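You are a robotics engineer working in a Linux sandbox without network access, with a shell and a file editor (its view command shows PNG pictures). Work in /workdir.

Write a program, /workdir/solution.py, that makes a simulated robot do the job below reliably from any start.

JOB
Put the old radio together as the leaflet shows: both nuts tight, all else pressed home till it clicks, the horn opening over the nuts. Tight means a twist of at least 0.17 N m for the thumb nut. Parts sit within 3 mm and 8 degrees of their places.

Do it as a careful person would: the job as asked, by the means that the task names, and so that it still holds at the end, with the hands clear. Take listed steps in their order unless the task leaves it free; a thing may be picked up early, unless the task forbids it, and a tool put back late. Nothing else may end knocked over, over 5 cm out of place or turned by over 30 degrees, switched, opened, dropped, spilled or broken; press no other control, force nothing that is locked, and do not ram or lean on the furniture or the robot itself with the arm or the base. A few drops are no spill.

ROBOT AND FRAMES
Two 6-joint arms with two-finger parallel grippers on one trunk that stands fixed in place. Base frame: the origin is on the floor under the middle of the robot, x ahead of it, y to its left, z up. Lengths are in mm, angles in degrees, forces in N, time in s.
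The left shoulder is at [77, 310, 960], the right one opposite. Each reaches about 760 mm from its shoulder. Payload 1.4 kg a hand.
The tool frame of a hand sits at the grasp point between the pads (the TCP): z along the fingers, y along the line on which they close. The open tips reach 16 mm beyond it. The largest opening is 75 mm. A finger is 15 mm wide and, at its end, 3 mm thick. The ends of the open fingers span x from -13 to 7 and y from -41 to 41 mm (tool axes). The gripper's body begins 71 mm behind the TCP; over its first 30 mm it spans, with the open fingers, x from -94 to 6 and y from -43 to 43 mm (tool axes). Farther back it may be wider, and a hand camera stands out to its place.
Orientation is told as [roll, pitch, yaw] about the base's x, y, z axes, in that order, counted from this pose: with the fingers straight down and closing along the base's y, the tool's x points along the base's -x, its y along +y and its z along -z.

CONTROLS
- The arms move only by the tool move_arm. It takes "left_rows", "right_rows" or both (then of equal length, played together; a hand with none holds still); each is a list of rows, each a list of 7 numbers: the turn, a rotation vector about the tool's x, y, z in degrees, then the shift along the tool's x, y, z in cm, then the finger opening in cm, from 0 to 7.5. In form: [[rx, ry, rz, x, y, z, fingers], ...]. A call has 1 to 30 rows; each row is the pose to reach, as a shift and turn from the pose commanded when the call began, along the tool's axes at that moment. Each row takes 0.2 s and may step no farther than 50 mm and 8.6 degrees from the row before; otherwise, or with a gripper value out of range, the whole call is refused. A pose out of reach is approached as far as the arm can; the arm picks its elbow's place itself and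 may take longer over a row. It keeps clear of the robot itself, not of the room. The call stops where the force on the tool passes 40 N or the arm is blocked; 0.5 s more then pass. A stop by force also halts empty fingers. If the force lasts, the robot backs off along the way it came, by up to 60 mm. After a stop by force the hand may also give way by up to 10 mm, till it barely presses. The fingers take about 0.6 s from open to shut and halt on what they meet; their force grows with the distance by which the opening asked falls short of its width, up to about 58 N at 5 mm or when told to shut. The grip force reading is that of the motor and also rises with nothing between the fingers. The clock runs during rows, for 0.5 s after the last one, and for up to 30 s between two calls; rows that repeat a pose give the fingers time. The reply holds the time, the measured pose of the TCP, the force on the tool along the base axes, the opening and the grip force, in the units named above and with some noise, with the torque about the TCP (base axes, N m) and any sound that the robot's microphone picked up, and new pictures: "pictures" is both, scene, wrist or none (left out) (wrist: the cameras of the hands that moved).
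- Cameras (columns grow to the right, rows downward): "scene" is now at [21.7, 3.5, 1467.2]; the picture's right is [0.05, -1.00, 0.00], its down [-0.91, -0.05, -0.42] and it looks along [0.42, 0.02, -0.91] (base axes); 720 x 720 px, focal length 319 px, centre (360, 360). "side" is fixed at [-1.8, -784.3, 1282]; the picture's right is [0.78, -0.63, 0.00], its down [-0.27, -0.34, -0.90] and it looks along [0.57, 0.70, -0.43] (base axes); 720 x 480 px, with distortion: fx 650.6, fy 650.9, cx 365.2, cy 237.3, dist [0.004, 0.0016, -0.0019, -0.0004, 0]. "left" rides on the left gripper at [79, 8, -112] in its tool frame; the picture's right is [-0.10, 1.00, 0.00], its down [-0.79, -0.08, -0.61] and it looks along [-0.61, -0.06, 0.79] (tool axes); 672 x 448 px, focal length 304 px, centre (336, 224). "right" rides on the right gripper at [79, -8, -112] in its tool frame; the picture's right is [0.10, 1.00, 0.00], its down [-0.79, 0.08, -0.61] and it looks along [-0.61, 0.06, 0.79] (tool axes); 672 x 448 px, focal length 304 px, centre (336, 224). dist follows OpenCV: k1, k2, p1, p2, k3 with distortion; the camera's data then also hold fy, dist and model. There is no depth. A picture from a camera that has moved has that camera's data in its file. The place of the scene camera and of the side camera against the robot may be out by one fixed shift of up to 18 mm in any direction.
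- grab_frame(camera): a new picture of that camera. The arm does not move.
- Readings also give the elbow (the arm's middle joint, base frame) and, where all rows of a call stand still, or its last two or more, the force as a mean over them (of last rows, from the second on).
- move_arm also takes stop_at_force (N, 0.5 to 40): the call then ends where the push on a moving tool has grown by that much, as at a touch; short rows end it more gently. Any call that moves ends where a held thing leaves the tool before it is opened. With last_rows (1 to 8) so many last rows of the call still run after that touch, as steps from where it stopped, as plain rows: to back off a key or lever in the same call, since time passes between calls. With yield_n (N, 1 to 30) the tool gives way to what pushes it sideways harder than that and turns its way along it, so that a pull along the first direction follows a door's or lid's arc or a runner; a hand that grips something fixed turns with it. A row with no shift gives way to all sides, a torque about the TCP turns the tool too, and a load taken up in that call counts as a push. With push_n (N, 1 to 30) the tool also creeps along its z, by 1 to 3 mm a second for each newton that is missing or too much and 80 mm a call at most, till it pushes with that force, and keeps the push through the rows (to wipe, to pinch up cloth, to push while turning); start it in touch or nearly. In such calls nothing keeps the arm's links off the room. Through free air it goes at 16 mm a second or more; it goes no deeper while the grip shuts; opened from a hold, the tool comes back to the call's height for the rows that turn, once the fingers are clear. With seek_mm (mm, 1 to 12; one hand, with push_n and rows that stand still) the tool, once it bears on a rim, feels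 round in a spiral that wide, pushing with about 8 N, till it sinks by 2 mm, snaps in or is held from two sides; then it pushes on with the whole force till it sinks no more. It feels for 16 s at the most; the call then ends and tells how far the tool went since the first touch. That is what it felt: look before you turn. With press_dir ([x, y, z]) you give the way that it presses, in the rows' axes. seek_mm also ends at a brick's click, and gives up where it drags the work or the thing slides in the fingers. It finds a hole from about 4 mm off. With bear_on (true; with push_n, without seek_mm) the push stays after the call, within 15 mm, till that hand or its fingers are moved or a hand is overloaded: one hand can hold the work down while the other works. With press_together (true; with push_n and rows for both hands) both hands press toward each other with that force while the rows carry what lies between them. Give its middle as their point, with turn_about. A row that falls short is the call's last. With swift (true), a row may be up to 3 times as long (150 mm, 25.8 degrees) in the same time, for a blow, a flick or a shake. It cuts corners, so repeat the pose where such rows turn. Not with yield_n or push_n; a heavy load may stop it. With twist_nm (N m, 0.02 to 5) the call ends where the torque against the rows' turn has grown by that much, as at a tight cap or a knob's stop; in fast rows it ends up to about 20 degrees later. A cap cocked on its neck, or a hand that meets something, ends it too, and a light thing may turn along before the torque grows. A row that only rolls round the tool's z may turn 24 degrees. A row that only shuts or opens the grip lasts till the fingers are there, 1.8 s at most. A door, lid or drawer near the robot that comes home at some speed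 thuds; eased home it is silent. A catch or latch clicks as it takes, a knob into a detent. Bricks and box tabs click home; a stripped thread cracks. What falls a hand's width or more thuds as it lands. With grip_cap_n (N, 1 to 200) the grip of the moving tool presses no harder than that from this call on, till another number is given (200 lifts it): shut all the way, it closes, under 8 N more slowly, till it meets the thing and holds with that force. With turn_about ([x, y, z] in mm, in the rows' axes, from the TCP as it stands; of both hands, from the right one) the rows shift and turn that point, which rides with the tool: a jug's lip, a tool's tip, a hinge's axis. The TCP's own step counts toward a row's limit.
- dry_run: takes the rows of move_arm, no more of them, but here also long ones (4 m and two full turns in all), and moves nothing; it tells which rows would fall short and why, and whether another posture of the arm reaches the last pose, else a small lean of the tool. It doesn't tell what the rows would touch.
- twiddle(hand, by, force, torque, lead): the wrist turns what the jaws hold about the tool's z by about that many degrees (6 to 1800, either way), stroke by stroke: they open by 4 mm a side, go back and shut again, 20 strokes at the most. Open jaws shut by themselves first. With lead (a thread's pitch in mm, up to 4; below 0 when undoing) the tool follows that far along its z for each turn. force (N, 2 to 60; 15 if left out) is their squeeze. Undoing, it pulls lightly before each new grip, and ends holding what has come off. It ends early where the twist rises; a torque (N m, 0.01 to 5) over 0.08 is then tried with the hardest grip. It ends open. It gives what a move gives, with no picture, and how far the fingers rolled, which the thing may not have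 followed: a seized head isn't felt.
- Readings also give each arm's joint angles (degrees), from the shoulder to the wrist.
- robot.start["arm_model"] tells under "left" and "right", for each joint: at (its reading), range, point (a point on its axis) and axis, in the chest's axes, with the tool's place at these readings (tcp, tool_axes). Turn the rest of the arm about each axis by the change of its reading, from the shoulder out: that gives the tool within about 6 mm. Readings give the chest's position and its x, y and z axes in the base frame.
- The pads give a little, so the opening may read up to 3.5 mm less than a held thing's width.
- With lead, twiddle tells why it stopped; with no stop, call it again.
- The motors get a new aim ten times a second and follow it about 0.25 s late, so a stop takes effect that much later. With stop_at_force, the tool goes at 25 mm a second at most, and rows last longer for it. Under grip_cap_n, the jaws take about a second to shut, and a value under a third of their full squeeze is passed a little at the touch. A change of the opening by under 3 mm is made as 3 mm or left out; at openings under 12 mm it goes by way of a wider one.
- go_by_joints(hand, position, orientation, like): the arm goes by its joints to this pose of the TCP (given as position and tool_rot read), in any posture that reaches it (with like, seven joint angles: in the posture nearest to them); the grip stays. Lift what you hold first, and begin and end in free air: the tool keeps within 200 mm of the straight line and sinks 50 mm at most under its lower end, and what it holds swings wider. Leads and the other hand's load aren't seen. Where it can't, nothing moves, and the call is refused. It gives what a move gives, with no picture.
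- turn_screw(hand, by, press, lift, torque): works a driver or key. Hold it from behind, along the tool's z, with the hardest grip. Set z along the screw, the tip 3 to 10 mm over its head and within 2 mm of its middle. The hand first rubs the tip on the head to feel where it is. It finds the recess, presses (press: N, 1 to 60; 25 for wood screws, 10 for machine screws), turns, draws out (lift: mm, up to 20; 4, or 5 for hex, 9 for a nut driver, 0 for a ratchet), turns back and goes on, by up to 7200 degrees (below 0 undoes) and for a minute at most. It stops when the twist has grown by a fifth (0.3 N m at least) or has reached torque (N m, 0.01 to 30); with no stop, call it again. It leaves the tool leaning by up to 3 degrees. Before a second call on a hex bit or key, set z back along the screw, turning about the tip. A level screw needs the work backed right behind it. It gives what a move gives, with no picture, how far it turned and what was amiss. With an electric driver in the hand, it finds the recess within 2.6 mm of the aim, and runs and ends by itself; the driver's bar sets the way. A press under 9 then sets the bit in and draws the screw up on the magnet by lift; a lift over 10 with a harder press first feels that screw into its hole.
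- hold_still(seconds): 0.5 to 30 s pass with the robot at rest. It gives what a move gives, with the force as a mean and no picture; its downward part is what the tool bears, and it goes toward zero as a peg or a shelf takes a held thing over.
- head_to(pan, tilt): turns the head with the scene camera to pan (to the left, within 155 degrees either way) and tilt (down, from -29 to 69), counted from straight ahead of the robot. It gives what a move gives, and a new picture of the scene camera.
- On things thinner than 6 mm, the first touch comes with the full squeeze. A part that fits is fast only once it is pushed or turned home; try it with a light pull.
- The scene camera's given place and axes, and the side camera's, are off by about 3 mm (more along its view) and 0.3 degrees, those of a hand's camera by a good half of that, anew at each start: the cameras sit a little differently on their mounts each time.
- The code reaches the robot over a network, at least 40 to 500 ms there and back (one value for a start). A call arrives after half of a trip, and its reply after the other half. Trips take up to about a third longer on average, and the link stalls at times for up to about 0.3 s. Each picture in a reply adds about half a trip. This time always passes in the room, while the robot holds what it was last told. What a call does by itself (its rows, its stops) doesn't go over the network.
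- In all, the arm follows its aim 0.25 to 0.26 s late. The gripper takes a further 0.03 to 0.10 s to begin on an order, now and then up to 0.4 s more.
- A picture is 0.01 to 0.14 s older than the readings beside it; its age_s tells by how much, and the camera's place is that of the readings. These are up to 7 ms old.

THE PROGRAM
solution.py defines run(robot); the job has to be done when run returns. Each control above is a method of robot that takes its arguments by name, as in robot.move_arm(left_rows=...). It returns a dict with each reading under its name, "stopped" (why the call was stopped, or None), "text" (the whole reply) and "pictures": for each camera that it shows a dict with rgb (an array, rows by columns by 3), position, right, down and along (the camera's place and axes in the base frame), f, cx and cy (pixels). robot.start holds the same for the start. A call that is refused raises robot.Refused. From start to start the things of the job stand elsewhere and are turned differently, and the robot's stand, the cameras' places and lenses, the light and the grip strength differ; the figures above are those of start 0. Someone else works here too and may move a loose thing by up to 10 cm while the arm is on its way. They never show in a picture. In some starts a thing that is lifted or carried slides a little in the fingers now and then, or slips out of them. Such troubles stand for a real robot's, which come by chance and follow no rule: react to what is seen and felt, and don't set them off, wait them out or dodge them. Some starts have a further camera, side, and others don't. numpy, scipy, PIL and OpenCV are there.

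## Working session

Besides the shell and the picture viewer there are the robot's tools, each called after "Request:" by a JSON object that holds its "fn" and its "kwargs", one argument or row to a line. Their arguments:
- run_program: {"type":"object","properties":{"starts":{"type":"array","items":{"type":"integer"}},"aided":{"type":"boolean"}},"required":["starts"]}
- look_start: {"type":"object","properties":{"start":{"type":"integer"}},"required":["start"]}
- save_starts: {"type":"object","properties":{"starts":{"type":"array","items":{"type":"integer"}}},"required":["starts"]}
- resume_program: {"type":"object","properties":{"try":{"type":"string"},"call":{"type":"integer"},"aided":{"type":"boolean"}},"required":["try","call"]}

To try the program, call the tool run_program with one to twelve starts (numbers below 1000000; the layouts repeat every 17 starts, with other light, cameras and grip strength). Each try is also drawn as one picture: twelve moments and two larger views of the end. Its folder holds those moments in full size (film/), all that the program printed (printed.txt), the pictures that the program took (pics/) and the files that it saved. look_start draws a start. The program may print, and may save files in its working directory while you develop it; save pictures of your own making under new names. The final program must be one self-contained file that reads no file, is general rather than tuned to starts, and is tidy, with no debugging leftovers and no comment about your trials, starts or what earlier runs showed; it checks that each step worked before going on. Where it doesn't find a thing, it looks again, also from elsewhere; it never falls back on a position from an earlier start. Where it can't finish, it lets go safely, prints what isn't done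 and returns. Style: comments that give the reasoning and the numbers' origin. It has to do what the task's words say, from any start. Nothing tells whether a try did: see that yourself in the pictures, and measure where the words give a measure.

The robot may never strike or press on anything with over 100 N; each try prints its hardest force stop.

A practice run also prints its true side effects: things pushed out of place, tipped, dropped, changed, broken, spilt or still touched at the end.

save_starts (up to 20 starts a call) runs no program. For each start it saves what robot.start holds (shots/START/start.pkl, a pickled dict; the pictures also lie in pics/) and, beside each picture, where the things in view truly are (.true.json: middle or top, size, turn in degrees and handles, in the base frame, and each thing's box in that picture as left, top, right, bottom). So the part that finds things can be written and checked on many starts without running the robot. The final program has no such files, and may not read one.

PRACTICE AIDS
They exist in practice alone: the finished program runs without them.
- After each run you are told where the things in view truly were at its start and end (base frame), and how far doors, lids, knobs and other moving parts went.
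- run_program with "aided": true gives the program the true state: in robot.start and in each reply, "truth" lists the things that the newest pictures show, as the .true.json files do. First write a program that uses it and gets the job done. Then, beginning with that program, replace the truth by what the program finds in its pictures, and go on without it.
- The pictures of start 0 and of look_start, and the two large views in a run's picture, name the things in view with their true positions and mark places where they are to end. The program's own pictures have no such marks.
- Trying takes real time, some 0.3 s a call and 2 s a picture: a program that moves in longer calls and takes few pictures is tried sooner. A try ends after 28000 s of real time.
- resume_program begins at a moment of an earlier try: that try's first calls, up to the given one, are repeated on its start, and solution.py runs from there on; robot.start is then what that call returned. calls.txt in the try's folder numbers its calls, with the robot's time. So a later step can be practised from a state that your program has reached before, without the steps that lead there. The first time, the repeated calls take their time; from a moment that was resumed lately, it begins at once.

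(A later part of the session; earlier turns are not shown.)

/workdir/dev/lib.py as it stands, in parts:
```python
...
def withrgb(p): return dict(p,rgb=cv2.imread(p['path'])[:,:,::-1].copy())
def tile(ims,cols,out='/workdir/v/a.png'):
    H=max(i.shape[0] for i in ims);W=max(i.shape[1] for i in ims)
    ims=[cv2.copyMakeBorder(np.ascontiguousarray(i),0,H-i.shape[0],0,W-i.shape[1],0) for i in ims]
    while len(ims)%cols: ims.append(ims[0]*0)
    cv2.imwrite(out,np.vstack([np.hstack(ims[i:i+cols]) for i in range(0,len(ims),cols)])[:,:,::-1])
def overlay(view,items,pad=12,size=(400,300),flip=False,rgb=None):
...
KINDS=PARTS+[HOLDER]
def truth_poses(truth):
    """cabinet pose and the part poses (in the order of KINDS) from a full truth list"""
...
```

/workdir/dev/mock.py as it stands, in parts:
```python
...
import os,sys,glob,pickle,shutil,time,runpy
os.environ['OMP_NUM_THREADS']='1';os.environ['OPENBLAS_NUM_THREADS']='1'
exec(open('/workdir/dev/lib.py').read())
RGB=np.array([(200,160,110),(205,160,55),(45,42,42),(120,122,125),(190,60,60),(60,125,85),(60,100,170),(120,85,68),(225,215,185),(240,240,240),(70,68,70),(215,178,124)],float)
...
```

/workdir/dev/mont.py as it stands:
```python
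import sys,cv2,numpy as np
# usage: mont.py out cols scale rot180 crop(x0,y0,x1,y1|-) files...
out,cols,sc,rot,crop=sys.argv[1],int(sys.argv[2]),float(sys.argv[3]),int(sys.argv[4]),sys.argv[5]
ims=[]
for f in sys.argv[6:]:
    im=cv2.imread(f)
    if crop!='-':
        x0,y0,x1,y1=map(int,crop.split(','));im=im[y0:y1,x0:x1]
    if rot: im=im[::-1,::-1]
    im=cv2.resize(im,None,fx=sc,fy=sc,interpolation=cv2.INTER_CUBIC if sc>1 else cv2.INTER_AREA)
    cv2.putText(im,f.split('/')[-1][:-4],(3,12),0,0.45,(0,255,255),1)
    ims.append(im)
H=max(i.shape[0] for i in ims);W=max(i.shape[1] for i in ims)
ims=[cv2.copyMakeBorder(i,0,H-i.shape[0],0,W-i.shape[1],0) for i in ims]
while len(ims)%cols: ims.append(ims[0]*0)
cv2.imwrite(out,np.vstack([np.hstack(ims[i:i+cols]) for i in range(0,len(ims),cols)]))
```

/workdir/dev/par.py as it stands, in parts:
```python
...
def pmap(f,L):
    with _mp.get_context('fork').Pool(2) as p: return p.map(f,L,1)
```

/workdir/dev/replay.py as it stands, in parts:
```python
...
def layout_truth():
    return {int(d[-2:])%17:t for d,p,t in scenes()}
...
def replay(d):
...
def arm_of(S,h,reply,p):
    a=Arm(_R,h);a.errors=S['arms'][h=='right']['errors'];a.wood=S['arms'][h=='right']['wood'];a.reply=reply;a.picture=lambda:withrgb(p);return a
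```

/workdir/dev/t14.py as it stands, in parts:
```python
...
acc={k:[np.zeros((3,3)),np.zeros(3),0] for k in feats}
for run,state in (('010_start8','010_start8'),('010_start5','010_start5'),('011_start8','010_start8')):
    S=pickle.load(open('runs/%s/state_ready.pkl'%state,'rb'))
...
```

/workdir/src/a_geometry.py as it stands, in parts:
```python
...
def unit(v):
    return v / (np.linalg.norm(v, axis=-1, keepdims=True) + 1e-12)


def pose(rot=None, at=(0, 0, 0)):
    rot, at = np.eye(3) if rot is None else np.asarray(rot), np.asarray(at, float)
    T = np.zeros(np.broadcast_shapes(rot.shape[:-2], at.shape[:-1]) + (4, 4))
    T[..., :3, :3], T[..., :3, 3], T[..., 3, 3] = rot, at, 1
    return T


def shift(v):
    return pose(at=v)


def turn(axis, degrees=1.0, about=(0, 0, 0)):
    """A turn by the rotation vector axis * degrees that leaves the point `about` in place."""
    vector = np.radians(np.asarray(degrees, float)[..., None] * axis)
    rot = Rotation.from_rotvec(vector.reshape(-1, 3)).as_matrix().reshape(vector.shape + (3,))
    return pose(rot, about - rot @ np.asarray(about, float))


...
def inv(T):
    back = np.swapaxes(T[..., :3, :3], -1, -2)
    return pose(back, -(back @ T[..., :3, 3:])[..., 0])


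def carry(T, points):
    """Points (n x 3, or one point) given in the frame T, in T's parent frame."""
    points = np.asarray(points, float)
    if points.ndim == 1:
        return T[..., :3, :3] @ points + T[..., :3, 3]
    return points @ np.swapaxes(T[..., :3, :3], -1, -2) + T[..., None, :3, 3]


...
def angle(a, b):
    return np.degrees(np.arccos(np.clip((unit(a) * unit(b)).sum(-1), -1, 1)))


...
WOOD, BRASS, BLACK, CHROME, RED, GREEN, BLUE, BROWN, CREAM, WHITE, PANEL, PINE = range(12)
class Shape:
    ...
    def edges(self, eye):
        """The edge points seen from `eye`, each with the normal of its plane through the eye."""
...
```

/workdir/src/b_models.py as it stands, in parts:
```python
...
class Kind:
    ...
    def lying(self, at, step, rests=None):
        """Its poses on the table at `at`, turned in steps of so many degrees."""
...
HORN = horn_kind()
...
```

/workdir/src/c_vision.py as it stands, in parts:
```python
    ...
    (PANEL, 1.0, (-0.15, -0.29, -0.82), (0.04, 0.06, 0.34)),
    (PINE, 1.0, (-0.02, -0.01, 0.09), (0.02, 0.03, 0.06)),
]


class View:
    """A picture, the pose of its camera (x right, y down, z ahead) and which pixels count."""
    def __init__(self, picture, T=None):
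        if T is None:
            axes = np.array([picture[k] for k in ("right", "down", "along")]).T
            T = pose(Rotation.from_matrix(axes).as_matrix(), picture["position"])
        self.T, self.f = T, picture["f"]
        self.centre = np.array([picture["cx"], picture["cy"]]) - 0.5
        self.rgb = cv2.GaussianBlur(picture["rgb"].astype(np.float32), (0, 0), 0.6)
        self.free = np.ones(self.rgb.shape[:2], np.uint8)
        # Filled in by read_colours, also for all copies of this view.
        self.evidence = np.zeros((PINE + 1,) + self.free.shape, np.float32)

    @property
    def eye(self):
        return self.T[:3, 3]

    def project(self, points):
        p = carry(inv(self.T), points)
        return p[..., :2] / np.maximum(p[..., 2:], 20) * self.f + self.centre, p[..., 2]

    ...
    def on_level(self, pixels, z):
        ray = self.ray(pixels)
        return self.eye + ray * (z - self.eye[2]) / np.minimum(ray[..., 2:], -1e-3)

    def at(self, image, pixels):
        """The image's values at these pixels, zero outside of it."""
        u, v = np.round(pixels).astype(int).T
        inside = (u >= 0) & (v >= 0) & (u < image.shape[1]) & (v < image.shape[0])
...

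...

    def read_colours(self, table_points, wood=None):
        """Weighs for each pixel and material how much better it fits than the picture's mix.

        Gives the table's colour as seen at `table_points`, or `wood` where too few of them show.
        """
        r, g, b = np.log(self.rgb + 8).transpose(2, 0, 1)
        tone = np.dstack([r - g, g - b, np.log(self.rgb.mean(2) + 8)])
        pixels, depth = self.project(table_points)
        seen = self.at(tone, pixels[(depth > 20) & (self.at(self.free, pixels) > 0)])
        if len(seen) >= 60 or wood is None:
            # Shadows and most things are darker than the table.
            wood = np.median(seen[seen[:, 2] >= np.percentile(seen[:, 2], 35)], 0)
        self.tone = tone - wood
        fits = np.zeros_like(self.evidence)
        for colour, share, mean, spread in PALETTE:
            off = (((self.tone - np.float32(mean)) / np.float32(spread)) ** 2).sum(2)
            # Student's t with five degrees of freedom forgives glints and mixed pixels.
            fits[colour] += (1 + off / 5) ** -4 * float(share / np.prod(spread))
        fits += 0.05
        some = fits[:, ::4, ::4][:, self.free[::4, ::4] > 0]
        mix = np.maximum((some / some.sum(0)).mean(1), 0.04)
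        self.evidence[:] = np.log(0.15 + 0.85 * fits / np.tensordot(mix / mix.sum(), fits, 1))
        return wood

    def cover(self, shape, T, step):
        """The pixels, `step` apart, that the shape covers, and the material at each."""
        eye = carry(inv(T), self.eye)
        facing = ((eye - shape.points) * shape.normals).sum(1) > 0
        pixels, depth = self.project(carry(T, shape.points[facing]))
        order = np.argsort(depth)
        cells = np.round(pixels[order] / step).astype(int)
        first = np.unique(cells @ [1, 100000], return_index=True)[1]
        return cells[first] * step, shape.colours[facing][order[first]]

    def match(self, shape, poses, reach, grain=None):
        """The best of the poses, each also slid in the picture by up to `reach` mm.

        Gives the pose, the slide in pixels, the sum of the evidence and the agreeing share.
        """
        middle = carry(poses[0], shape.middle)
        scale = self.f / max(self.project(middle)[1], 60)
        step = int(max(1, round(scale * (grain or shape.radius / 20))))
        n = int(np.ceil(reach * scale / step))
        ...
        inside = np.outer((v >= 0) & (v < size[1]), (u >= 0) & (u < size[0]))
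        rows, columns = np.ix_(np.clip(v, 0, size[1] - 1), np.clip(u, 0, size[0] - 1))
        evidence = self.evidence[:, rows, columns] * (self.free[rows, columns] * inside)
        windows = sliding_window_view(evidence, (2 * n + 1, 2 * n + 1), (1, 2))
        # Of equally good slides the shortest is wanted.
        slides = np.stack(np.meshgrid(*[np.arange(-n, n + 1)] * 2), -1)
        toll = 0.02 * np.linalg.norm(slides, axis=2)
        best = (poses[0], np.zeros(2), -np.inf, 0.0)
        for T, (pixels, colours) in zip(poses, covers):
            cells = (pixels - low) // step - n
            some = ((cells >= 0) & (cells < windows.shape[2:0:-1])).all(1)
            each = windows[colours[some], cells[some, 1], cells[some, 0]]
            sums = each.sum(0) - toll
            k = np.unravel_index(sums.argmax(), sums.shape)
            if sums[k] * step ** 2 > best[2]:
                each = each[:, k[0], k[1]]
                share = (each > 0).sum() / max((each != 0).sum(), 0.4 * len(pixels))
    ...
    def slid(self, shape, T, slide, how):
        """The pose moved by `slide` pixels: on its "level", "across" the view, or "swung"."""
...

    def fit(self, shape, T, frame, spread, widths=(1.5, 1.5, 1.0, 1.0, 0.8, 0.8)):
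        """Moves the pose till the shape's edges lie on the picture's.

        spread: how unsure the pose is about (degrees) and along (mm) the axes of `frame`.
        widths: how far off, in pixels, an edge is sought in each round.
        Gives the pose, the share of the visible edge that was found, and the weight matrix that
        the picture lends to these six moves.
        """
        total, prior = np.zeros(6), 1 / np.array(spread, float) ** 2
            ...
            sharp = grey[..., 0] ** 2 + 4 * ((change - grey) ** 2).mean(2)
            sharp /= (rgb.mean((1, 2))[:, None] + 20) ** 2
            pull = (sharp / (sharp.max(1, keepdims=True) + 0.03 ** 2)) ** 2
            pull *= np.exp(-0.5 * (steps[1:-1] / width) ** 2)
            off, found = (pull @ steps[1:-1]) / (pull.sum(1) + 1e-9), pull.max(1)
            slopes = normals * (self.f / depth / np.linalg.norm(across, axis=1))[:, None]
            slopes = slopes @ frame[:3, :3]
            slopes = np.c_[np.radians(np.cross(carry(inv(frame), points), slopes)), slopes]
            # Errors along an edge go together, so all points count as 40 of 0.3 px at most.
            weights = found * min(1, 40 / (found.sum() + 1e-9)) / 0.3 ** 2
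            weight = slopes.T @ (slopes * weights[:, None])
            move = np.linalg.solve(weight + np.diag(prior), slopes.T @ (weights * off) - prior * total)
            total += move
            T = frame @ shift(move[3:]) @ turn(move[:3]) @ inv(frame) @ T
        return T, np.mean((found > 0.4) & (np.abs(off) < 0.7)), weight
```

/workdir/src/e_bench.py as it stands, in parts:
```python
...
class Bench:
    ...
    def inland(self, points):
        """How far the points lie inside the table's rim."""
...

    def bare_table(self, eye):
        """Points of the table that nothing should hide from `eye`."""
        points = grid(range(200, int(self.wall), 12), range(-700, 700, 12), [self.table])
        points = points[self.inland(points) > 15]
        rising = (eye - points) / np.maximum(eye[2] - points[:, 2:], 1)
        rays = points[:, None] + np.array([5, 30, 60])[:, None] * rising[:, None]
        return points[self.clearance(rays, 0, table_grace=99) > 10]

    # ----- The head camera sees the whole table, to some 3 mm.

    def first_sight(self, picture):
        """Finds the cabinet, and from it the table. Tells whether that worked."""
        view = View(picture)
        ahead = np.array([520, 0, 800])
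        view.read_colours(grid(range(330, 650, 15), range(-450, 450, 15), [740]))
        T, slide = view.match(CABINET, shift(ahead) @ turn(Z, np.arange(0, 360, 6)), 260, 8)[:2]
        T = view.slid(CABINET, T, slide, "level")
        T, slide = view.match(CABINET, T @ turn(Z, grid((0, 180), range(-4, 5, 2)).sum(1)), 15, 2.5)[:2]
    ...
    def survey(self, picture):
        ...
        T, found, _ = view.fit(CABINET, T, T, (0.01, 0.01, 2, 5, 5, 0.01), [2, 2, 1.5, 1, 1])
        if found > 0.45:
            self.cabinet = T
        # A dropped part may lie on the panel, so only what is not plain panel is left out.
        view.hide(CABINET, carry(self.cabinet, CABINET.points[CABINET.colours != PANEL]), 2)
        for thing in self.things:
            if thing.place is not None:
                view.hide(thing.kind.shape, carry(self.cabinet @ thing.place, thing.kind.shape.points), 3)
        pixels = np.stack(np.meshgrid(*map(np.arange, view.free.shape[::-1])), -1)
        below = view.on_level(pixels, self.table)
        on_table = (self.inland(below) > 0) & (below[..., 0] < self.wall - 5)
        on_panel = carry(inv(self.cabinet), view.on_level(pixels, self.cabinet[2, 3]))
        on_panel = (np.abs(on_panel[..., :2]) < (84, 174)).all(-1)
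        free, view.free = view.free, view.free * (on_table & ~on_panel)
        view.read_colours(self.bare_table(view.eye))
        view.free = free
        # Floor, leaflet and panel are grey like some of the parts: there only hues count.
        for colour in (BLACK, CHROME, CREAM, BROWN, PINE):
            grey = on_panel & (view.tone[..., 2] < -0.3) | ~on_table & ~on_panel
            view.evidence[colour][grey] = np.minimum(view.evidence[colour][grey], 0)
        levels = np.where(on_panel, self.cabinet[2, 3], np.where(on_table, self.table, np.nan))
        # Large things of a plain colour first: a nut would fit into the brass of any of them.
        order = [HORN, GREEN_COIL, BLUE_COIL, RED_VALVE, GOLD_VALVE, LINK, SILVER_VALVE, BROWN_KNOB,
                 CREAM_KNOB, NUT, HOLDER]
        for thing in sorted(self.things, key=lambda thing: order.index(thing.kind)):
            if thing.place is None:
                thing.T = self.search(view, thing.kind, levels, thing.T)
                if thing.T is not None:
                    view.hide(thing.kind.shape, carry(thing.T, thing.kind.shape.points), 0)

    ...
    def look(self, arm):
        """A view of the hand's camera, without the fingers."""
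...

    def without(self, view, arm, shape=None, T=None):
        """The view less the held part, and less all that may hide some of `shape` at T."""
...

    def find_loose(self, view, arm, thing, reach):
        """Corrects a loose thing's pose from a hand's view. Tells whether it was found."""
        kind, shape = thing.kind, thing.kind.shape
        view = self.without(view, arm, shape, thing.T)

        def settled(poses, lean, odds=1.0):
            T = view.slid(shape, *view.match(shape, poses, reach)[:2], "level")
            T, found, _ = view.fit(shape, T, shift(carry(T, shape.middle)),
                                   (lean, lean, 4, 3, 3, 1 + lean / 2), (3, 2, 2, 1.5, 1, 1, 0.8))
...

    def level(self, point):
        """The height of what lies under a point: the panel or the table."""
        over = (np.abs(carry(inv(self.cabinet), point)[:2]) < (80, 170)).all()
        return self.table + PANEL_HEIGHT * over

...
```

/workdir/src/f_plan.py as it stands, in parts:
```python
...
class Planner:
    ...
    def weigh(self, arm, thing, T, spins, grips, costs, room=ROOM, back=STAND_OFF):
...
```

```bash
cd /workdir; cp -r src /tmp/src_bak1; python - <<'E'
import re
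p='src/c_vision.py';s=open(p).read()
s=s.replace('''    (PINE, 1.0, (-0.02, -0.01, 0.09), (0.02, 0.03, 0.06)),
]
''','''    (PINE, 1.0, (-0.02, -0.01, 0.09), (0.02, 0.03, 0.06)),
]
# Glossy things partly take on the look of what they mirror: material, look, share.
GLOSS = [(BROWN, CHROME, 0.12), (BROWN, CREAM, 0.12), (BLACK, CHROME, 0.15), (RED, BROWN, 0.15)]
''')
s=s.replace('''        self.evidence = np.zeros((PINE + 1,) + self.free.shape, np.float32)
''','''        self.evidence = np.zeros((PINE + 1,) + self.free.shape, np.float32)
        # How sharply the picture changes along x and along y, and the product of both, against
        # the sharpest change nearby. A change of hue counts double, as shading hardly alters it.
        grey = self.rgb.mean(2, keepdims=True)
        hues = np.dstack([grey, 1.15 * (self.rgb - grey)])
        along_y, along_x = np.gradient(hues, axis=(0, 1)) / (cv2.blur(grey, (7, 7))[..., None] + 20)
        ridges = np.stack([(along_x ** 2).sum(2), (along_y ** 2).sum(2), (along_x * along_y).sum(2)])
        self.ridges = ridges / (cv2.dilate(ridges[0] + ridges[1], np.ones((5, 5))) + 0.035 ** 2)
''')
s=s.replace('''        fits += 0.05
''','''        for colour, look, share in GLOSS:
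            fits[colour] += share * fits[look]
        fits += 0.05
''')
old=s[s.index('    def cover(self'):s.index('    def match(self')]
s=s.replace(old,'''    def cover(self, shape, T, step):
        """The pixels, `step` apart, that the shape covers, the material at each and its point."""
        rays = unit(shape.points - carry(inv(T), self.eye))
        facing = (rays * shape.normals).sum(1)
        # Where chrome mirrors the table it looks like the table.
        mirrored = (rays - 2 * facing[:, None] * shape.normals) @ T[2, :3]
        colours = np.where((shape.colours == CHROME) & (mirrored < -0.04), WOOD, shape.colours)
        points = carry(T, shape.points[facing < 0])
        pixels, depth = self.project(points)
        order = np.argsort(depth)
        cells = np.round(pixels[order] / step).astype(int)
        first = np.unique(cells @ [1, 100000], return_index=True)[1]
        return cells[first] * step, colours[facing < 0][order[first]], points[order[first]]

''')
s=s.replace("for T, (pixels, colours) in zip(poses, covers):","for T, (pixels, colours, _) in zip(poses, covers):")
s=s.replace('''    def fit(self, shape, T, frame''','''    def weigh(self, shape, T, moves):
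        """How well colours and edges bear out the shape after each of these small moves from T."""
        scale = self.f / max(self.project(carry(T, shape.middle))[1], 60)
        step = max(1, scale * shape.radius / 16, 1.5 * scale * shape.fine)
        _, colours, inside = self.cover(shape, T, step)
        outline, normals = shape.edges(carry(inv(T), self.eye))
        nx, ny = unit((normals @ T[:3, :3].T @ self.T[:3, :3])[:, :2]).T

        def spots(points):
            p = (inv(self.T) @ moves)[:, :3] @ np.r_[points.T, np.ones((1, len(points)))]
            u, v = (p[:, :2] / np.maximum(p[:, 2:], 20) * self.f).transpose(1, 0, 2)
            u, v = [np.clip(a + c + 0.5, 0, size - 1).astype(int)
                    for a, c, size in zip((u, v), self.centre, self.free.shape[::-1])]
            return v, u, self.free[v, u]

        v, u, free = spots(inside)
        colour = (self.evidence[colours, v, u] * free).sum(1) * (step / scale) ** 2
        v, u, free = spots(carry(T, outline))
        xx, yy, xy = self.ridges[:, v, u]
        across = xx * nx ** 2 + yy * ny ** 2 + 2 * xy * nx * ny
        edge = (np.maximum(3 * across - 2 * (xx + yy), 0) * free).sum(1) * 2 * shape.fine
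        # 25 square mm of colour or 3 mm of edge count as one piece of evidence.
        return colour / 25 + edge / 3

    def hunt(self, shape, T, frame, spread):
        """The likeliest pose near T and its score; `spread` as in fit().

        Moves are drawn at random, each lot round the best tenth of the last.
        """
        random, spread = np.random.default_rng(0), np.array(spread, float)
        sixes, now = random.normal(0, 1.3, (900, 6)), pose()
        for lot in range(7):
            moves = frame @ shift(sixes[:, 3:] * spread[3:]) @ turn(sixes[:, :3] * spread[:3]) @ inv(frame)
            scores = self.weigh(shape, now @ T, moves @ inv(now)) - 0.5 * (sixes ** 2).sum(1)
            order = np.argsort(-scores)
            best, now = sixes[order[:30]], moves[order[0]]
            mixes = random.normal(0, 1.25 / np.sqrt(30), (270, 30))
            sixes = np.vstack([best, best[:8].mean(0) + mixes @ (best - best.mean(0))])
        return now @ T, scores.max()

    def fit(self, shape, T, frame''')
s=s.replace('''        self.free = np.ones(self.rgb.shape[:2], np.uint8)
''','''        self.free = np.pad(np.ones(np.array(self.rgb.shape[:2]) - 2, np.uint8), 1)
''')
s=s.replace('''            # Errors along an edge go together, so all points count as 40 of 0.3 px at most.
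            weights = found * min(1, 40 / (found.sum() + 1e-9)) / 0.3 ** 2
''','''            # Errors along an edge go together, so all points count as 40 at most, each good to
            # 0.3 px in the picture and to 0.2 mm in the shape.
            weights = found * min(1, 40 / (found.sum() + 1e-9)) / (0.3 ** 2 + (0.2 * self.f / depth) ** 2)
''')
open(p,'w').write(s)

p='src/e_bench.py';s=open(p).read()
old=s[s.index("        pixels = np.stack(np.meshgrid(*map(np.arange, view.free.shape[::-1])), -1)"):s.index("        # Large things of a plain colour first")]
s=s.replace(old,'''        levels = self.read_colours(view)[1]
''')
s=s.replace('''    # ----- The head camera sees the whole table, to some 3 mm.
''','''    def read_colours(self, view, wood=None):
        """Gives the table's colour, and for each pixel the height of the table or panel in it."""
        pixels = np.stack(np.meshgrid(*map(np.arange, view.free.shape[::-1])), -1)
        below = view.on_level(pixels, self.table)
        on_table = (self.inland(below) > 0) & (below[..., 0] < self.wall - 5)
        on_panel = carry(inv(self.cabinet), view.on_level(pixels, self.cabinet[2, 3]))
        on_panel = (np.abs(on_panel[..., :2]) < (84, 174)).all(-1) & (view.eye[2] > self.cabinet[2, 3])
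        wood = view.read_colours(self.bare_table(view.eye), wood, on_table & ~on_panel)
        # Floor, leaflet and panel are grey like some of the parts: there only hues count.
        for colour in (BLACK, CHROME, CREAM, BROWN, PINE):
            grey = on_panel & (view.tone[..., 2] < -0.3) | ~on_table & ~on_panel
            view.evidence[colour][grey] = np.minimum(view.evidence[colour][grey], 0)
        return wood, np.where(on_panel, self.cabinet[2, 3], np.where(on_table, self.table, np.nan))

    # ----- The head camera sees the whole table, to some 3 mm.
''')
open(p,'w').write(s)
p='src/c_vision.py';s=open(p).read()
s=s.replace("def read_colours(self, table_points, wood=None):","def read_colours(self, table_points, wood=None, usual=1):")
s=s.replace('''        Gives the table's colour as seen at `table_points`, or `wood` where too few of them show.
''','''        The mix is that of the `usual` pixels. Gives the table's colour as seen at `table_points`,
        or `wood` where too few of them show.
''')
s=s.replace('''        some = fits[:, ::4, ::4][:, self.free[::4, ::4] > 0]
        mix = np.maximum((some / some.sum(0)).mean(1), 0.04)
''','''        some = fits[:, ::4, ::4][:, (self.free * usual)[::4, ::4] > 0]
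        mix = np.maximum((some / some.sum(0)).sum(1) / (some.shape[1] + 1), 0.04)
''')
open(p,'w').write(s)
E
grep -n "read_colours" src/*.py
```

```text
src/c_vision.py:45:        # Filled in by read_colours, also for all copies of this view.
src/c_vision.py:95:    def read_colours(self, table_points, wood=None, usual=1):
src/e_bench.py:66:    def read_colours(self, view, wood=None):
src/e_bench.py:73:        wood = view.read_colours(self.bare_table(view.eye), wood, on_table & ~on_panel)
src/e_bench.py:86:        view.read_colours(grid(range(330, 650, 15), range(-450, 450, 15), [740]))
src/e_bench.py:112:        view.read_colours(self.bare_table(view.eye))
src/e_bench.py:123:        levels = self.read_colours(view)[1]
src/e_bench.py:183:        arm.wood = self.without(view, arm).read_colours(self.bare_table(view.eye), arm.wood)
```

```bash
cd /workdir; python - <<'E'
p='src/c_vision.py';s=open(p).read()
s=s.replace("def read_colours(self, table_points, wood=None, usual=1):","def read_colours(self, table_points, wood=None, usual=True):")
s=s.replace('''        # Filled in by read_colours, also for all copies of this view.
        self.evidence = np.zeros((PINE + 1,) + self.free.shape, np.float32)
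''','''        self.tone = self.evidence = None
''')
s=s.replace('''        The mix is that of the `usual` pixels. Gives the table's colour as seen at `table_points`,
        or `wood` where too few of them show.
''','''        Only the `usual` pixels are asked for that mix and for the table's colour. Gives that
        colour as seen at `table_points`, or `wood` where too few of them show.
''')
s=s.replace('''        pixels, depth = self.project(table_points)
        seen = self.at(tone, pixels[(depth > 20) & (self.at(self.free, pixels) > 0)])
''','''        (pixels, depth), usual = self.project(table_points), self.free * usual > 0
        seen = self.at(tone, pixels[(depth > 20) & self.at(usual, pixels)])
''')
s=s.replace("fits = np.zeros_like(self.evidence)","fits = np.zeros((PINE + 1,) + self.free.shape, np.float32)")
s=s.replace("[:, (self.free * usual)[::4, ::4] > 0]","[:, usual[::4, ::4]]")
s=s.replace("self.evidence[:] = np.log(","self.evidence = np.log(")
open(p,'w').write(s)

p='src/e_bench.py';s=open(p).read()
old=s[s.index("    def read_colours(self, view, wood=None):"):s.index("    # ----- The head camera sees")]
s=s.replace(old,'''    def grounds(self, view):
        """Which pixels look onto the table, and which onto the panel."""
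        pixels = np.stack(np.meshgrid(*map(np.arange, view.free.shape[::-1])), -1)
        below = view.on_level(pixels, self.table)
        on_panel = carry(inv(self.cabinet), view.on_level(pixels, self.cabinet[2, 3]))
        on_panel = (np.abs(on_panel[..., :2]) < (84, 174)).all(-1) & (view.eye[2] > self.cabinet[2, 3])
        return (self.inland(below) > 0) & (below[..., 0] < self.wall - 5) & ~on_panel, on_panel

    @staticmethod
    def mute_greys(view, on_table, on_panel):
        """Floor, leaflet and panel are grey like some of the parts: there only hues count."""
        view.evidence = view.evidence.copy()
        grey = on_panel & (view.tone[..., 2] < -0.3) | ~on_table & ~on_panel
        for colour in (BLACK, CHROME, CREAM, BROWN, PINE):
            view.evidence[colour][grey] = np.minimum(view.evidence[colour][grey], 0)

''')
s=s.replace('''        levels = self.read_colours(view)[1]
''','''        on_table, on_panel = self.grounds(view)
        view.read_colours(self.bare_table(view.eye), usual=on_table)
        self.mute_greys(view, on_table, on_panel)
        levels = np.where(on_panel, self.cabinet[2, 3], np.where(on_table, self.table, np.nan))
''')
s=s.replace("arm.wood = self.without(view, arm).read_colours(self.bare_table(view.eye), arm.wood)","arm.wood = view.read_colours(self.bare_table(view.eye), arm.wood, self.without(view, arm).free)")
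old=s[s.index("    def find_loose("):s.index("    def level(self")]
s=s.replace(old,'''    def find_loose(self, view, arm, thing, doubt):
        """Corrects a loose thing's pose, unsure by so many mm. Tells whether it was found."""
        kind, shape = thing.kind, thing.kind.shape
        view = self.without(view, arm, shape, thing.T)
        self.mute_greys(view, *self.grounds(view))

        def settled(T, spread, odds=1.0):
            T, score = view.hunt(shape, T, shift(carry(T, shape.middle)), spread)
            T, found, _ = view.fit(shape, T, shift(carry(T, shape.middle)),
                                   np.minimum(spread, (1, 1, 1, 0.7, 0.7, 0.7)), (1, 1, 0.8))
            share = view.match(shape, [T], 0)[3]
            TRACE("loose", view, shape, T, found, share, score)
            return odds * score, found, share, T

        fits = [settled(thing.T, (0.3, 0.3, doubt, doubt, doubt, 0.3))]
        if doubt > 3 and fits[0][1] < 0.75:
            # It may lie another way than the head camera thought, or lean on a neighbour.
            middle = carry(fits[0][3], shape.middle)
            for k, rest in enumerate(kind.rests):
                poses = kind.lying([*middle[:2], self.level(middle)], 10, [rest])
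                T = view.slid(shape, *view.match(shape, poses, 15)[:2], "level")
                fits.append(settled(T, (0.3, 0.3, 5, 4, 4, 0.3), 0.9 if k < kind.usual else 0.75))
            fits.append(settled(max(fits, key=lambda fit: fit[0])[3], (8, 8, 4, 4, 4, 5), 0.75))
        _, found, share, T = max(fits, key=lambda fit: fit[0])
        if found < 0.75 and found + share < 1:
            return False
        thing.T = T
        return True

''')
open(p,'w').write(s)
E
cat > dev/t15.py <<'E'
import os;os.environ['OMP_NUM_THREADS']='1';os.environ['OPENBLAS_NUM_THREADS']='1'
exec(open('/workdir/dev/lib.py').read());exec(open('/workdir/dev/replay.py').read());from par import pmap
cv2.setNumThreads(0)
LT=layout_truth();LOG=[]
def TRACE(w,*a): LOG.append(a)
CASES={'012_start0':[(35,10),(73,6),(75,6),(77,6),(79,6),(85,11),(87,11),(89,11),(91,11)],'012_start3':[(34,11),(69,9),(95,8),(97,8),(99,8),(105,10)],'012_start5':[(35,3),(39,4),(67,5),(69,5)],'012_start8':[(34,0),(36,0),(70,1)],'010_start8':[(66,3),(125,5)]}
def one(a):
    r,n,i=a;b,S,out=replay('runs/'+r);_,h,reply,p=[o for o in out if o[0]==n][0];arm=arm_of(S,h,reply,p)
    cab,TT=truth_poses(LT[int(r.split('start')[1])%17]);off=b.cabinet@inv(cab)
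    th=b.things[i];sh=th.kind.shape;LOG.clear();t0=time.time();v=b.look(arm);t1=time.time();ok=b.find_loose(v,arm,th,6)
    T=min((off@T for T,k in zip(TT,KINDS) if k is th.kind),key=lambda T:np.linalg.norm(T[:3,3]-th.T[:3,3]))
    print(r,n,th.kind.name,ok,'err',carry(th.T,sh.middle)-carry(T,sh.middle),'%.1f deg'%angle(T[:3,2],th.T[:3,2]),'t %.1f %.1f'%(t1-t0,time.time()-t1),['%.2f %.2f %.0f'%l[3:] for l in LOG],flush=True)
    return overlay(LOG[0][0],[(sh,th.T)],size=(330,300),flip=True,pad=25)
tile(pmap(one,[(r,n,i) for r,L in CASES.items() for n,i in L]),6)
E
python dev/t15.py
```

```text
012_start0 35 blue coil True err [-1.03  1.05 -1.88] 0.3 deg t 0.8 0.3 ['0.88 0.87 310']
012_start0 73 silver valve False err [-2.93 -0.81 -0.31] 3.7 deg t 0.8 0.6 ['0.00 0.00 -0', '0.00 0.00 -0', '0.00 0.00 -0', '0.00 0.00 -0']
012_start0 75 silver valve True err [-3.43  2.96 -0.96] 0.7 deg t 0.3 0.4 ['0.53 0.73 77', '0.52 0.74 78', '0.18 0.50 -7', '0.60 0.73 73']
012_start0 77 silver valve True err [-3.76  0.24 -1.15] 1.0 deg t 0.3 0.4 ['0.56 0.75 76', '0.45 0.75 74', '0.23 0.56 0', '0.60 0.75 82']
012_start0 79 silver valve True err [-2.93  3.6  -1.14] 1.1 deg t 0.3 0.2 ['0.76 0.71 99']
012_start0 85 horn True err [ 5.5  -0.19 -0.66] 6.5 deg t 0.3 0.8 ['0.31 0.78 424', '0.14 0.79 415', '0.10 0.20 -53', '0.10 0.62 103', '0.16 0.70 188', '0.24 0.89 511']
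012_start0 87 horn True err [-6.05 -2.73 -1.43] 2.9 deg t 0.3 0.8 ['0.47 0.79 351', '0.51 0.80 347', '0.13 0.26 -5', '0.17 0.73 171', '0.10 0.62 140', '0.30 0.89 381']
012_start0 89 horn True err [ -7.5  -12.14  -1.25] 10.7 deg t 0.3 0.8 ['0.42 0.79 220', '0.49 0.79 199', '0.18 0.36 26', '0.16 0.34 68', '0.15 0.37 69', '0.38 0.89 257']
012_start0 91 horn False err [-2.07  1.34 -0.17] 1.9 deg t 0.3 0.9 ['0.28 0.46 236', '0.28 0.45 225', '0.00 0.00 8', '0.11 0.72 139', '0.09 0.69 198', '0.19 0.93 283']
012_start3 69 green coil True err [-3.16 -0.34 -2.23] 0.7 deg t 0.3 0.2 ['0.92 0.89 361']
012_start3 34 horn True err [ 3.46 -2.28 -1.58] 0.8 deg t 0.3 0.8 ['0.70 0.90 432', '0.08 0.99 339', '0.70 0.91 425', '0.13 0.97 365', '0.07 0.99 385', '0.11 0.97 318']
012_start3 95 silver valve True err [-6.28  3.36 -0.43] 1.1 deg t 0.3 0.4 ['0.42 0.78 75', '0.39 0.78 69', '0.24 0.62 6', '0.48 0.80 83']
012_start3 97 silver valve True err [-5.21  3.45 -0.99] 0.9 deg t 0.3 0.2 ['0.77 0.79 99']
012_start3 105 blue coil True err [-3.31  0.73 -1.58] 0.8 deg t 0.3 0.2 ['0.93 0.89 339']
012_start3 99 silver valve True err [-5.54  1.05 -1.29] 0.3 deg t 0.3 0.4 ['0.73 0.75 65', '0.31 0.75 71', '0.32 0.60 -4', '0.82 0.76 73']
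012_start5 35 brown knob True err [-4.77  0.06  0.66] 0.3 deg t 0.2 0.2 ['0.94 0.55 115']
012_start5 39 cream knob True err [-1.53 -2.31  0.87] 0.1 deg t 0.3 0.2 ['0.76 0.80 73']
012_start5 67 red valve True err [-0.05 -0.22 -1.14] 0.5 deg t 0.3 0.2 ['0.92 0.93 270']
012_start5 69 red valve True err [ 0.3   0.69 -0.37] 0.2 deg t 0.3 0.4 ['0.71 0.77 146', '0.73 0.76 145', '0.11 0.34 -3', '0.42 0.92 121']
012_start8 36 link True err [-1.67  4.41 -0.6 ] 0.1 deg t 0.3 0.2 ['0.77 0.68 110']
012_start8 34 link True err [-0.55  2.14 -0.36] 0.2 deg t 0.3 0.5 ['0.71 0.79 155', '0.71 0.79 153', '0.54 0.64 112', '0.33 0.56 91', '0.72 0.80 155']
012_start8 70 thumb nut True err [-2.42  1.26  0.66] 0.1 deg t 0.3 0.1 ['0.95 0.92 77']
010_start8 125 red valve True err [-1.93  2.06 -1.29] 0.7 deg t 0.3 0.2 ['0.98 0.94 401']
010_start8 66 brown knob True err [-4.73  4.47  0.31] 0.2 deg t 0.3 0.6 ['0.46 0.71 74', '0.26 0.84 54', '0.13 0.84 45', '0.13 0.82 59', '0.64 0.69 83']
```

View /workdir/v/a.png

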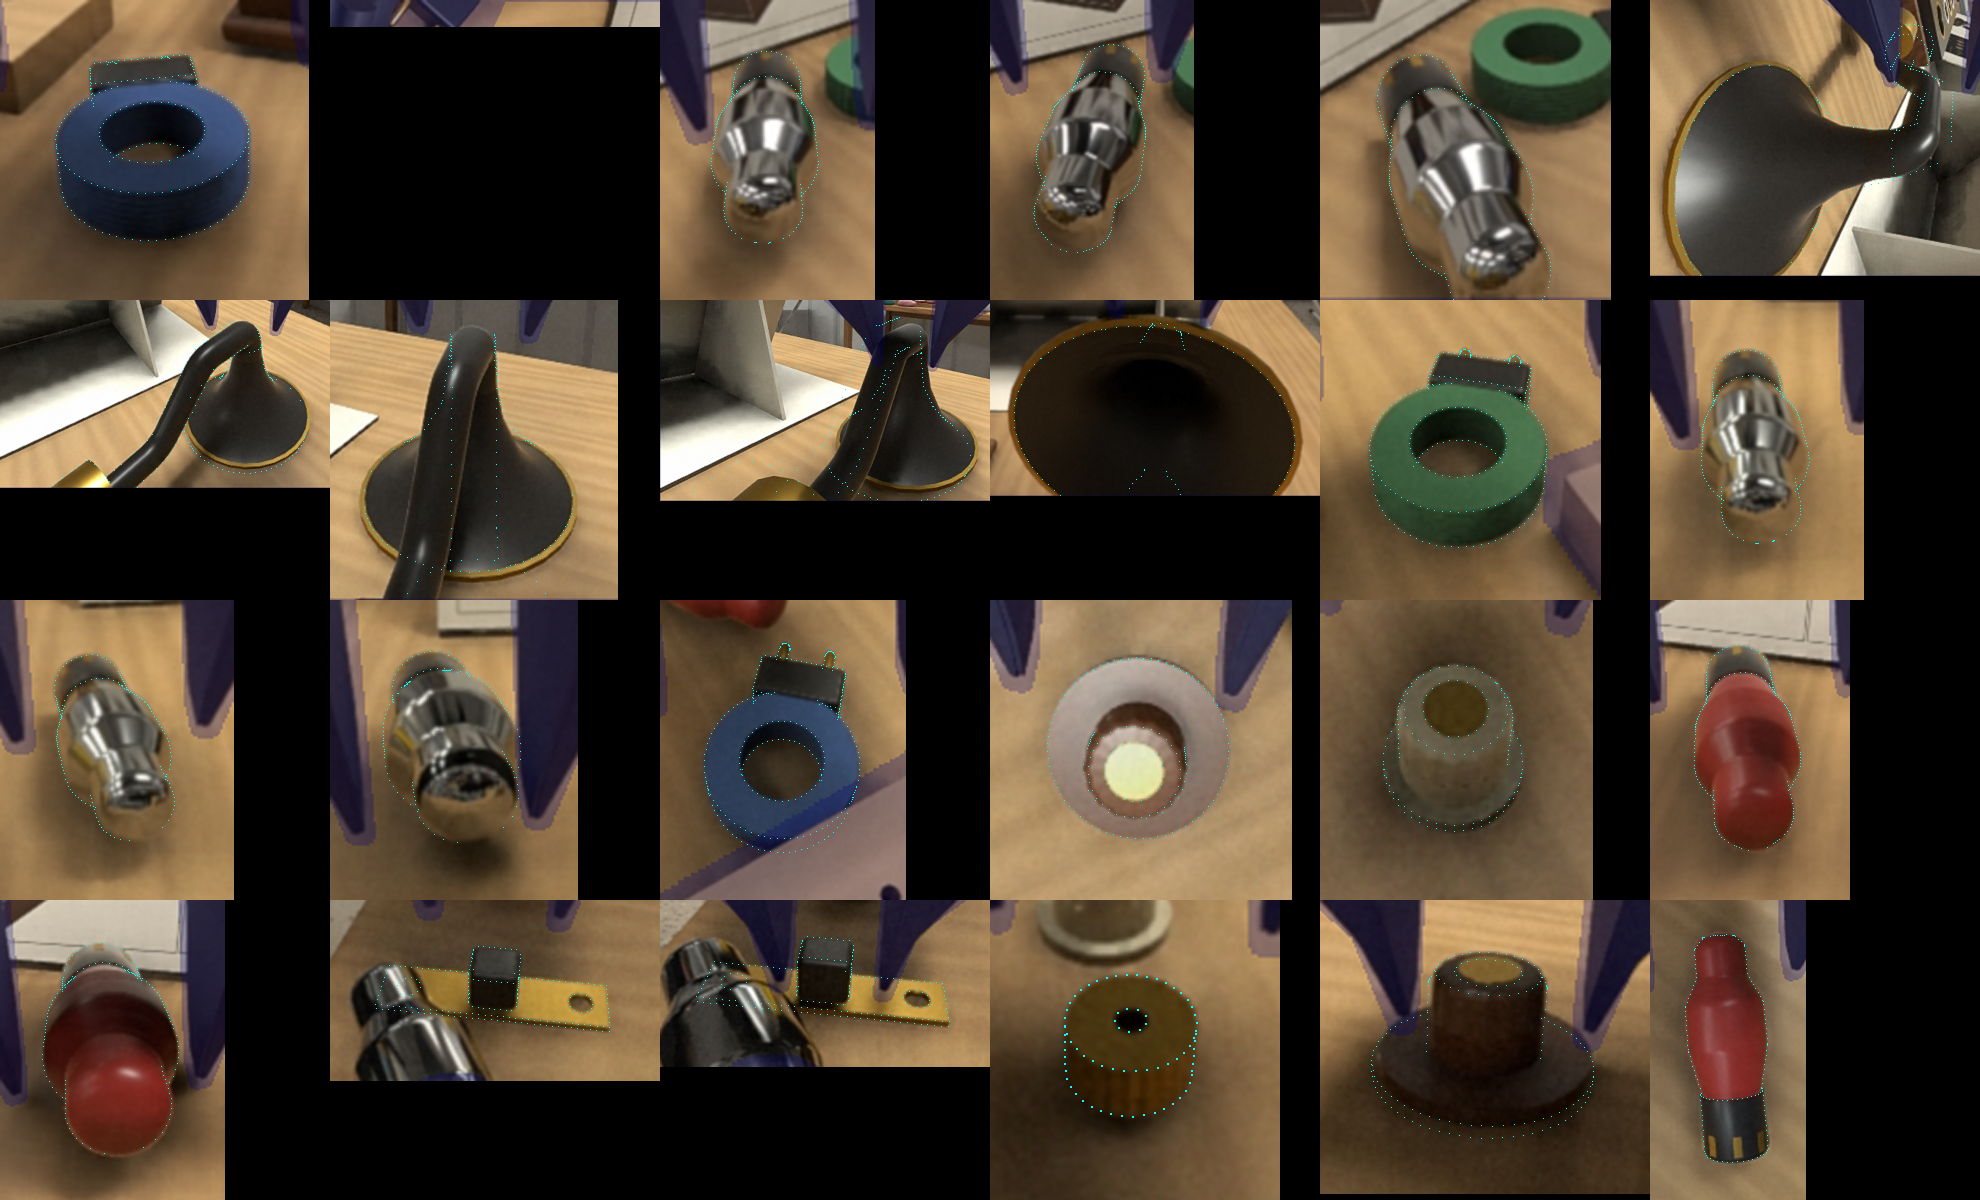

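```bash
cd /workdir; ls runs/012_start8/film; python dev/mont.py v/a.png 4 0.7 1 - runs/012_start8/pics/0{26,29,31,34,36,39,41,44}_right.png; python dev/mont.py v/b.png 2 2 0 200,230,560,420 runs/012_start8/pics/{004,100}_scene.png; cat runs/012_start8/printed.txt | tail -5
```

```text
00_0s.png
01_19s.png
02_51s.png
03_77s.png
04_108s.png
05_131s.png
06_166s.png
07_186s.png
08_240s.png
09_287s.png
10_360s.png
11_420s.png
           ~~~~~~~~~~~~^^
Refused: row 1 steps farther than a row can; nothing moved
```

View /workdir/v/a.png

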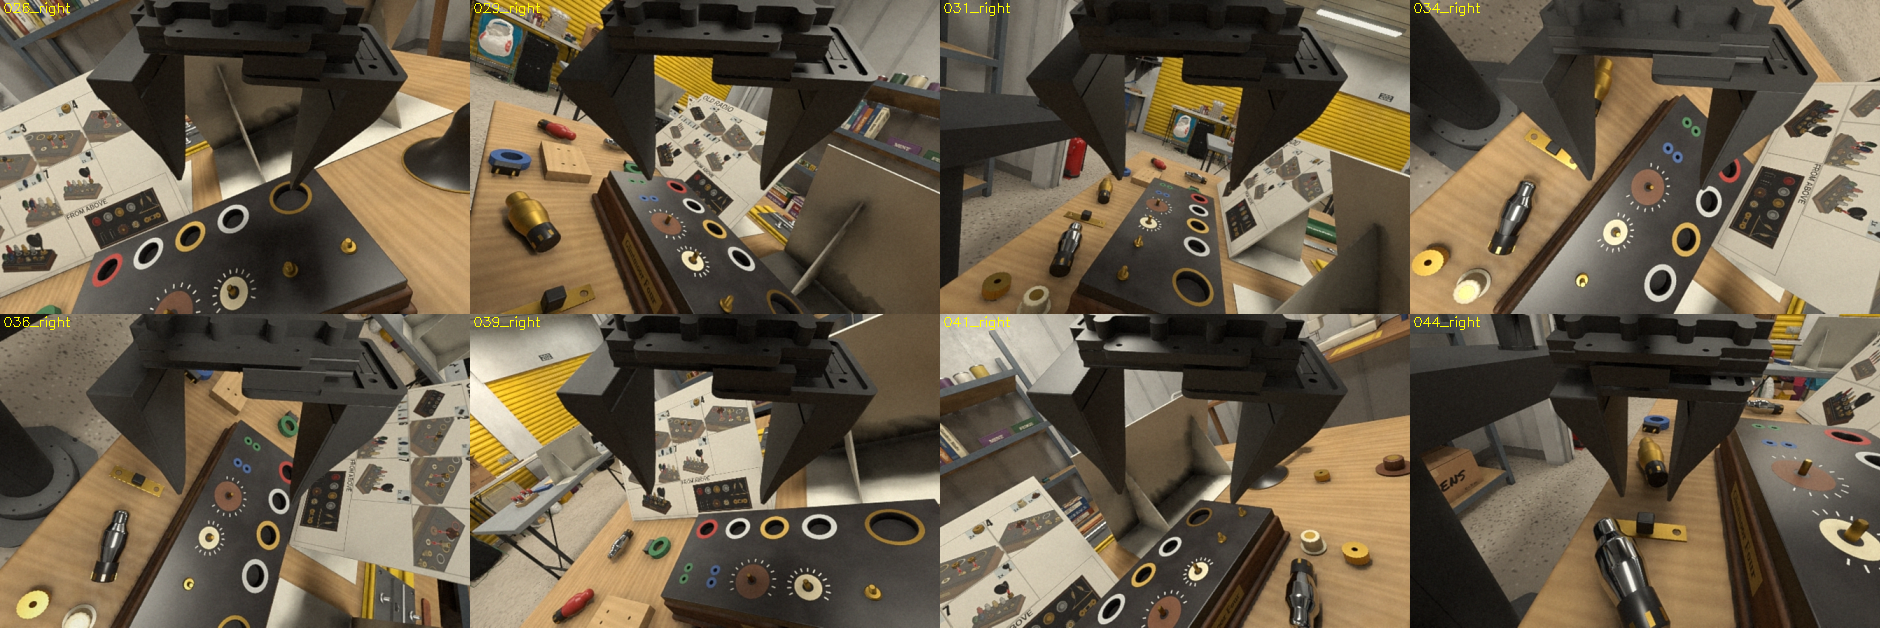

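View /workdir/v/b.png

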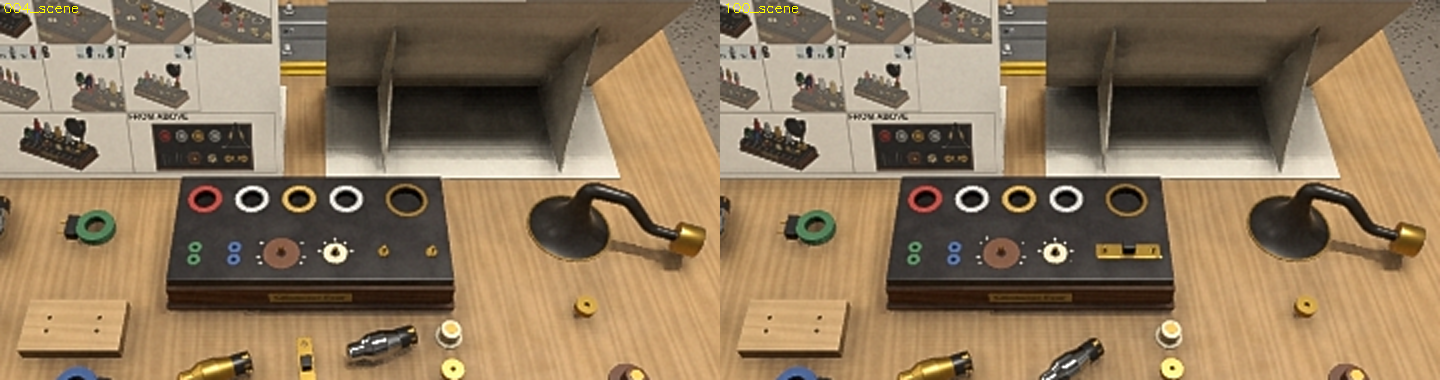

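```bash
cd /workdir; cat > /tmp/a.py <<'E'
exec(open('/workdir/dev/lib.py').read());exec(open('/workdir/dev/replay.py').read())
LT=layout_truth();ims=[]
for r,n in [('012_start0',85),('012_start0',87),('012_start0',89),('012_start0',91),('012_start8',81),('012_start0',101)]:
    b,S,out=replay('runs/'+r);_,h,reply,p=[o for o in out if o[0]==n][0];arm=arm_of(S,h,reply,p)
    cab,TT=truth_poses(LT[int(r.split('start')[1])%17]);off=b.cabinet@inv(cab);v=b.look(arm)
    T=off@TT[11];im=withrgb(p)['rgb'].copy()
    for u,w in np.round(v.project(carry(T,HORN.shape.edges(carry(inv(T),v.eye))[0]))[0]).astype(int):
        if 0<=u<671 and 0<=w<447 and n!=101: im[w,u]=(0,255,255)
    ims.append(im[::-1,::-1])
tile(ims,2)
print([t for t in LT[0] if 'horn' in t['name']],[t for t in LT[3] if 'horn' in t['name']],HORN.shape.low,HORN.shape.high,HORN.rests)
E
python /tmp/a.py
```

```text
[{'name': 'speaker horn', 'centre': [619.0, -394.0, 789.0], 'size': [110.0, 98.0, 202.0], 'yaw': 13.0, 'tilt': 90, 'foot_top_z': [740.0, 838.0]}] [{'name': 'speaker horn', 'centre': [555.0, -338.0, 841.0], 'size': [110.0, 98.0, 202.0], 'yaw': -97.0, 'tilt': 0, 'foot_top_z': [740.0, 942.0]}] [-46.65 -54.24   0.  ] [ 51.    54.24 201.25] [array([[   0.  ,    0.  ,    1.  , -100.63],
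       [   0.  ,    1.  ,   -0.  ,    0.  ],
       [  -1.  ,    0.  ,    0.  ,   51.  ],
       [   0.  ,    0.  ,    0.  ,    1.  ]]), array([[ 1.  ,  0.  ,  0.  , -2.17],
       [ 0.  ,  1.  ,  0.  ,  0.  ],
       [-0.  ,  0.  ,  1.  ,  0.  ],
       [ 0.  ,  0.  ,  0.  ,  1.  ]]), array([[  0.82,   0.37,  -0.44,  42.03],
       [  0.37,   0.23,   0.9 , -91.26],
       [  0.44,  -0.9 ,   0.05,  19.51],
       [  0.  ,   0.  ,   0.  ,   1.  ]]), array([[ 0.82, -0.37, -0.44, 42.03],
       [-0.37,  0.23, -0.9 , 91.26],
       [ 0.44,  0.9 ,  0.05, 19.51],
       [ 0.  ,  0.  ,  0.  ,  1.  ]])]
```

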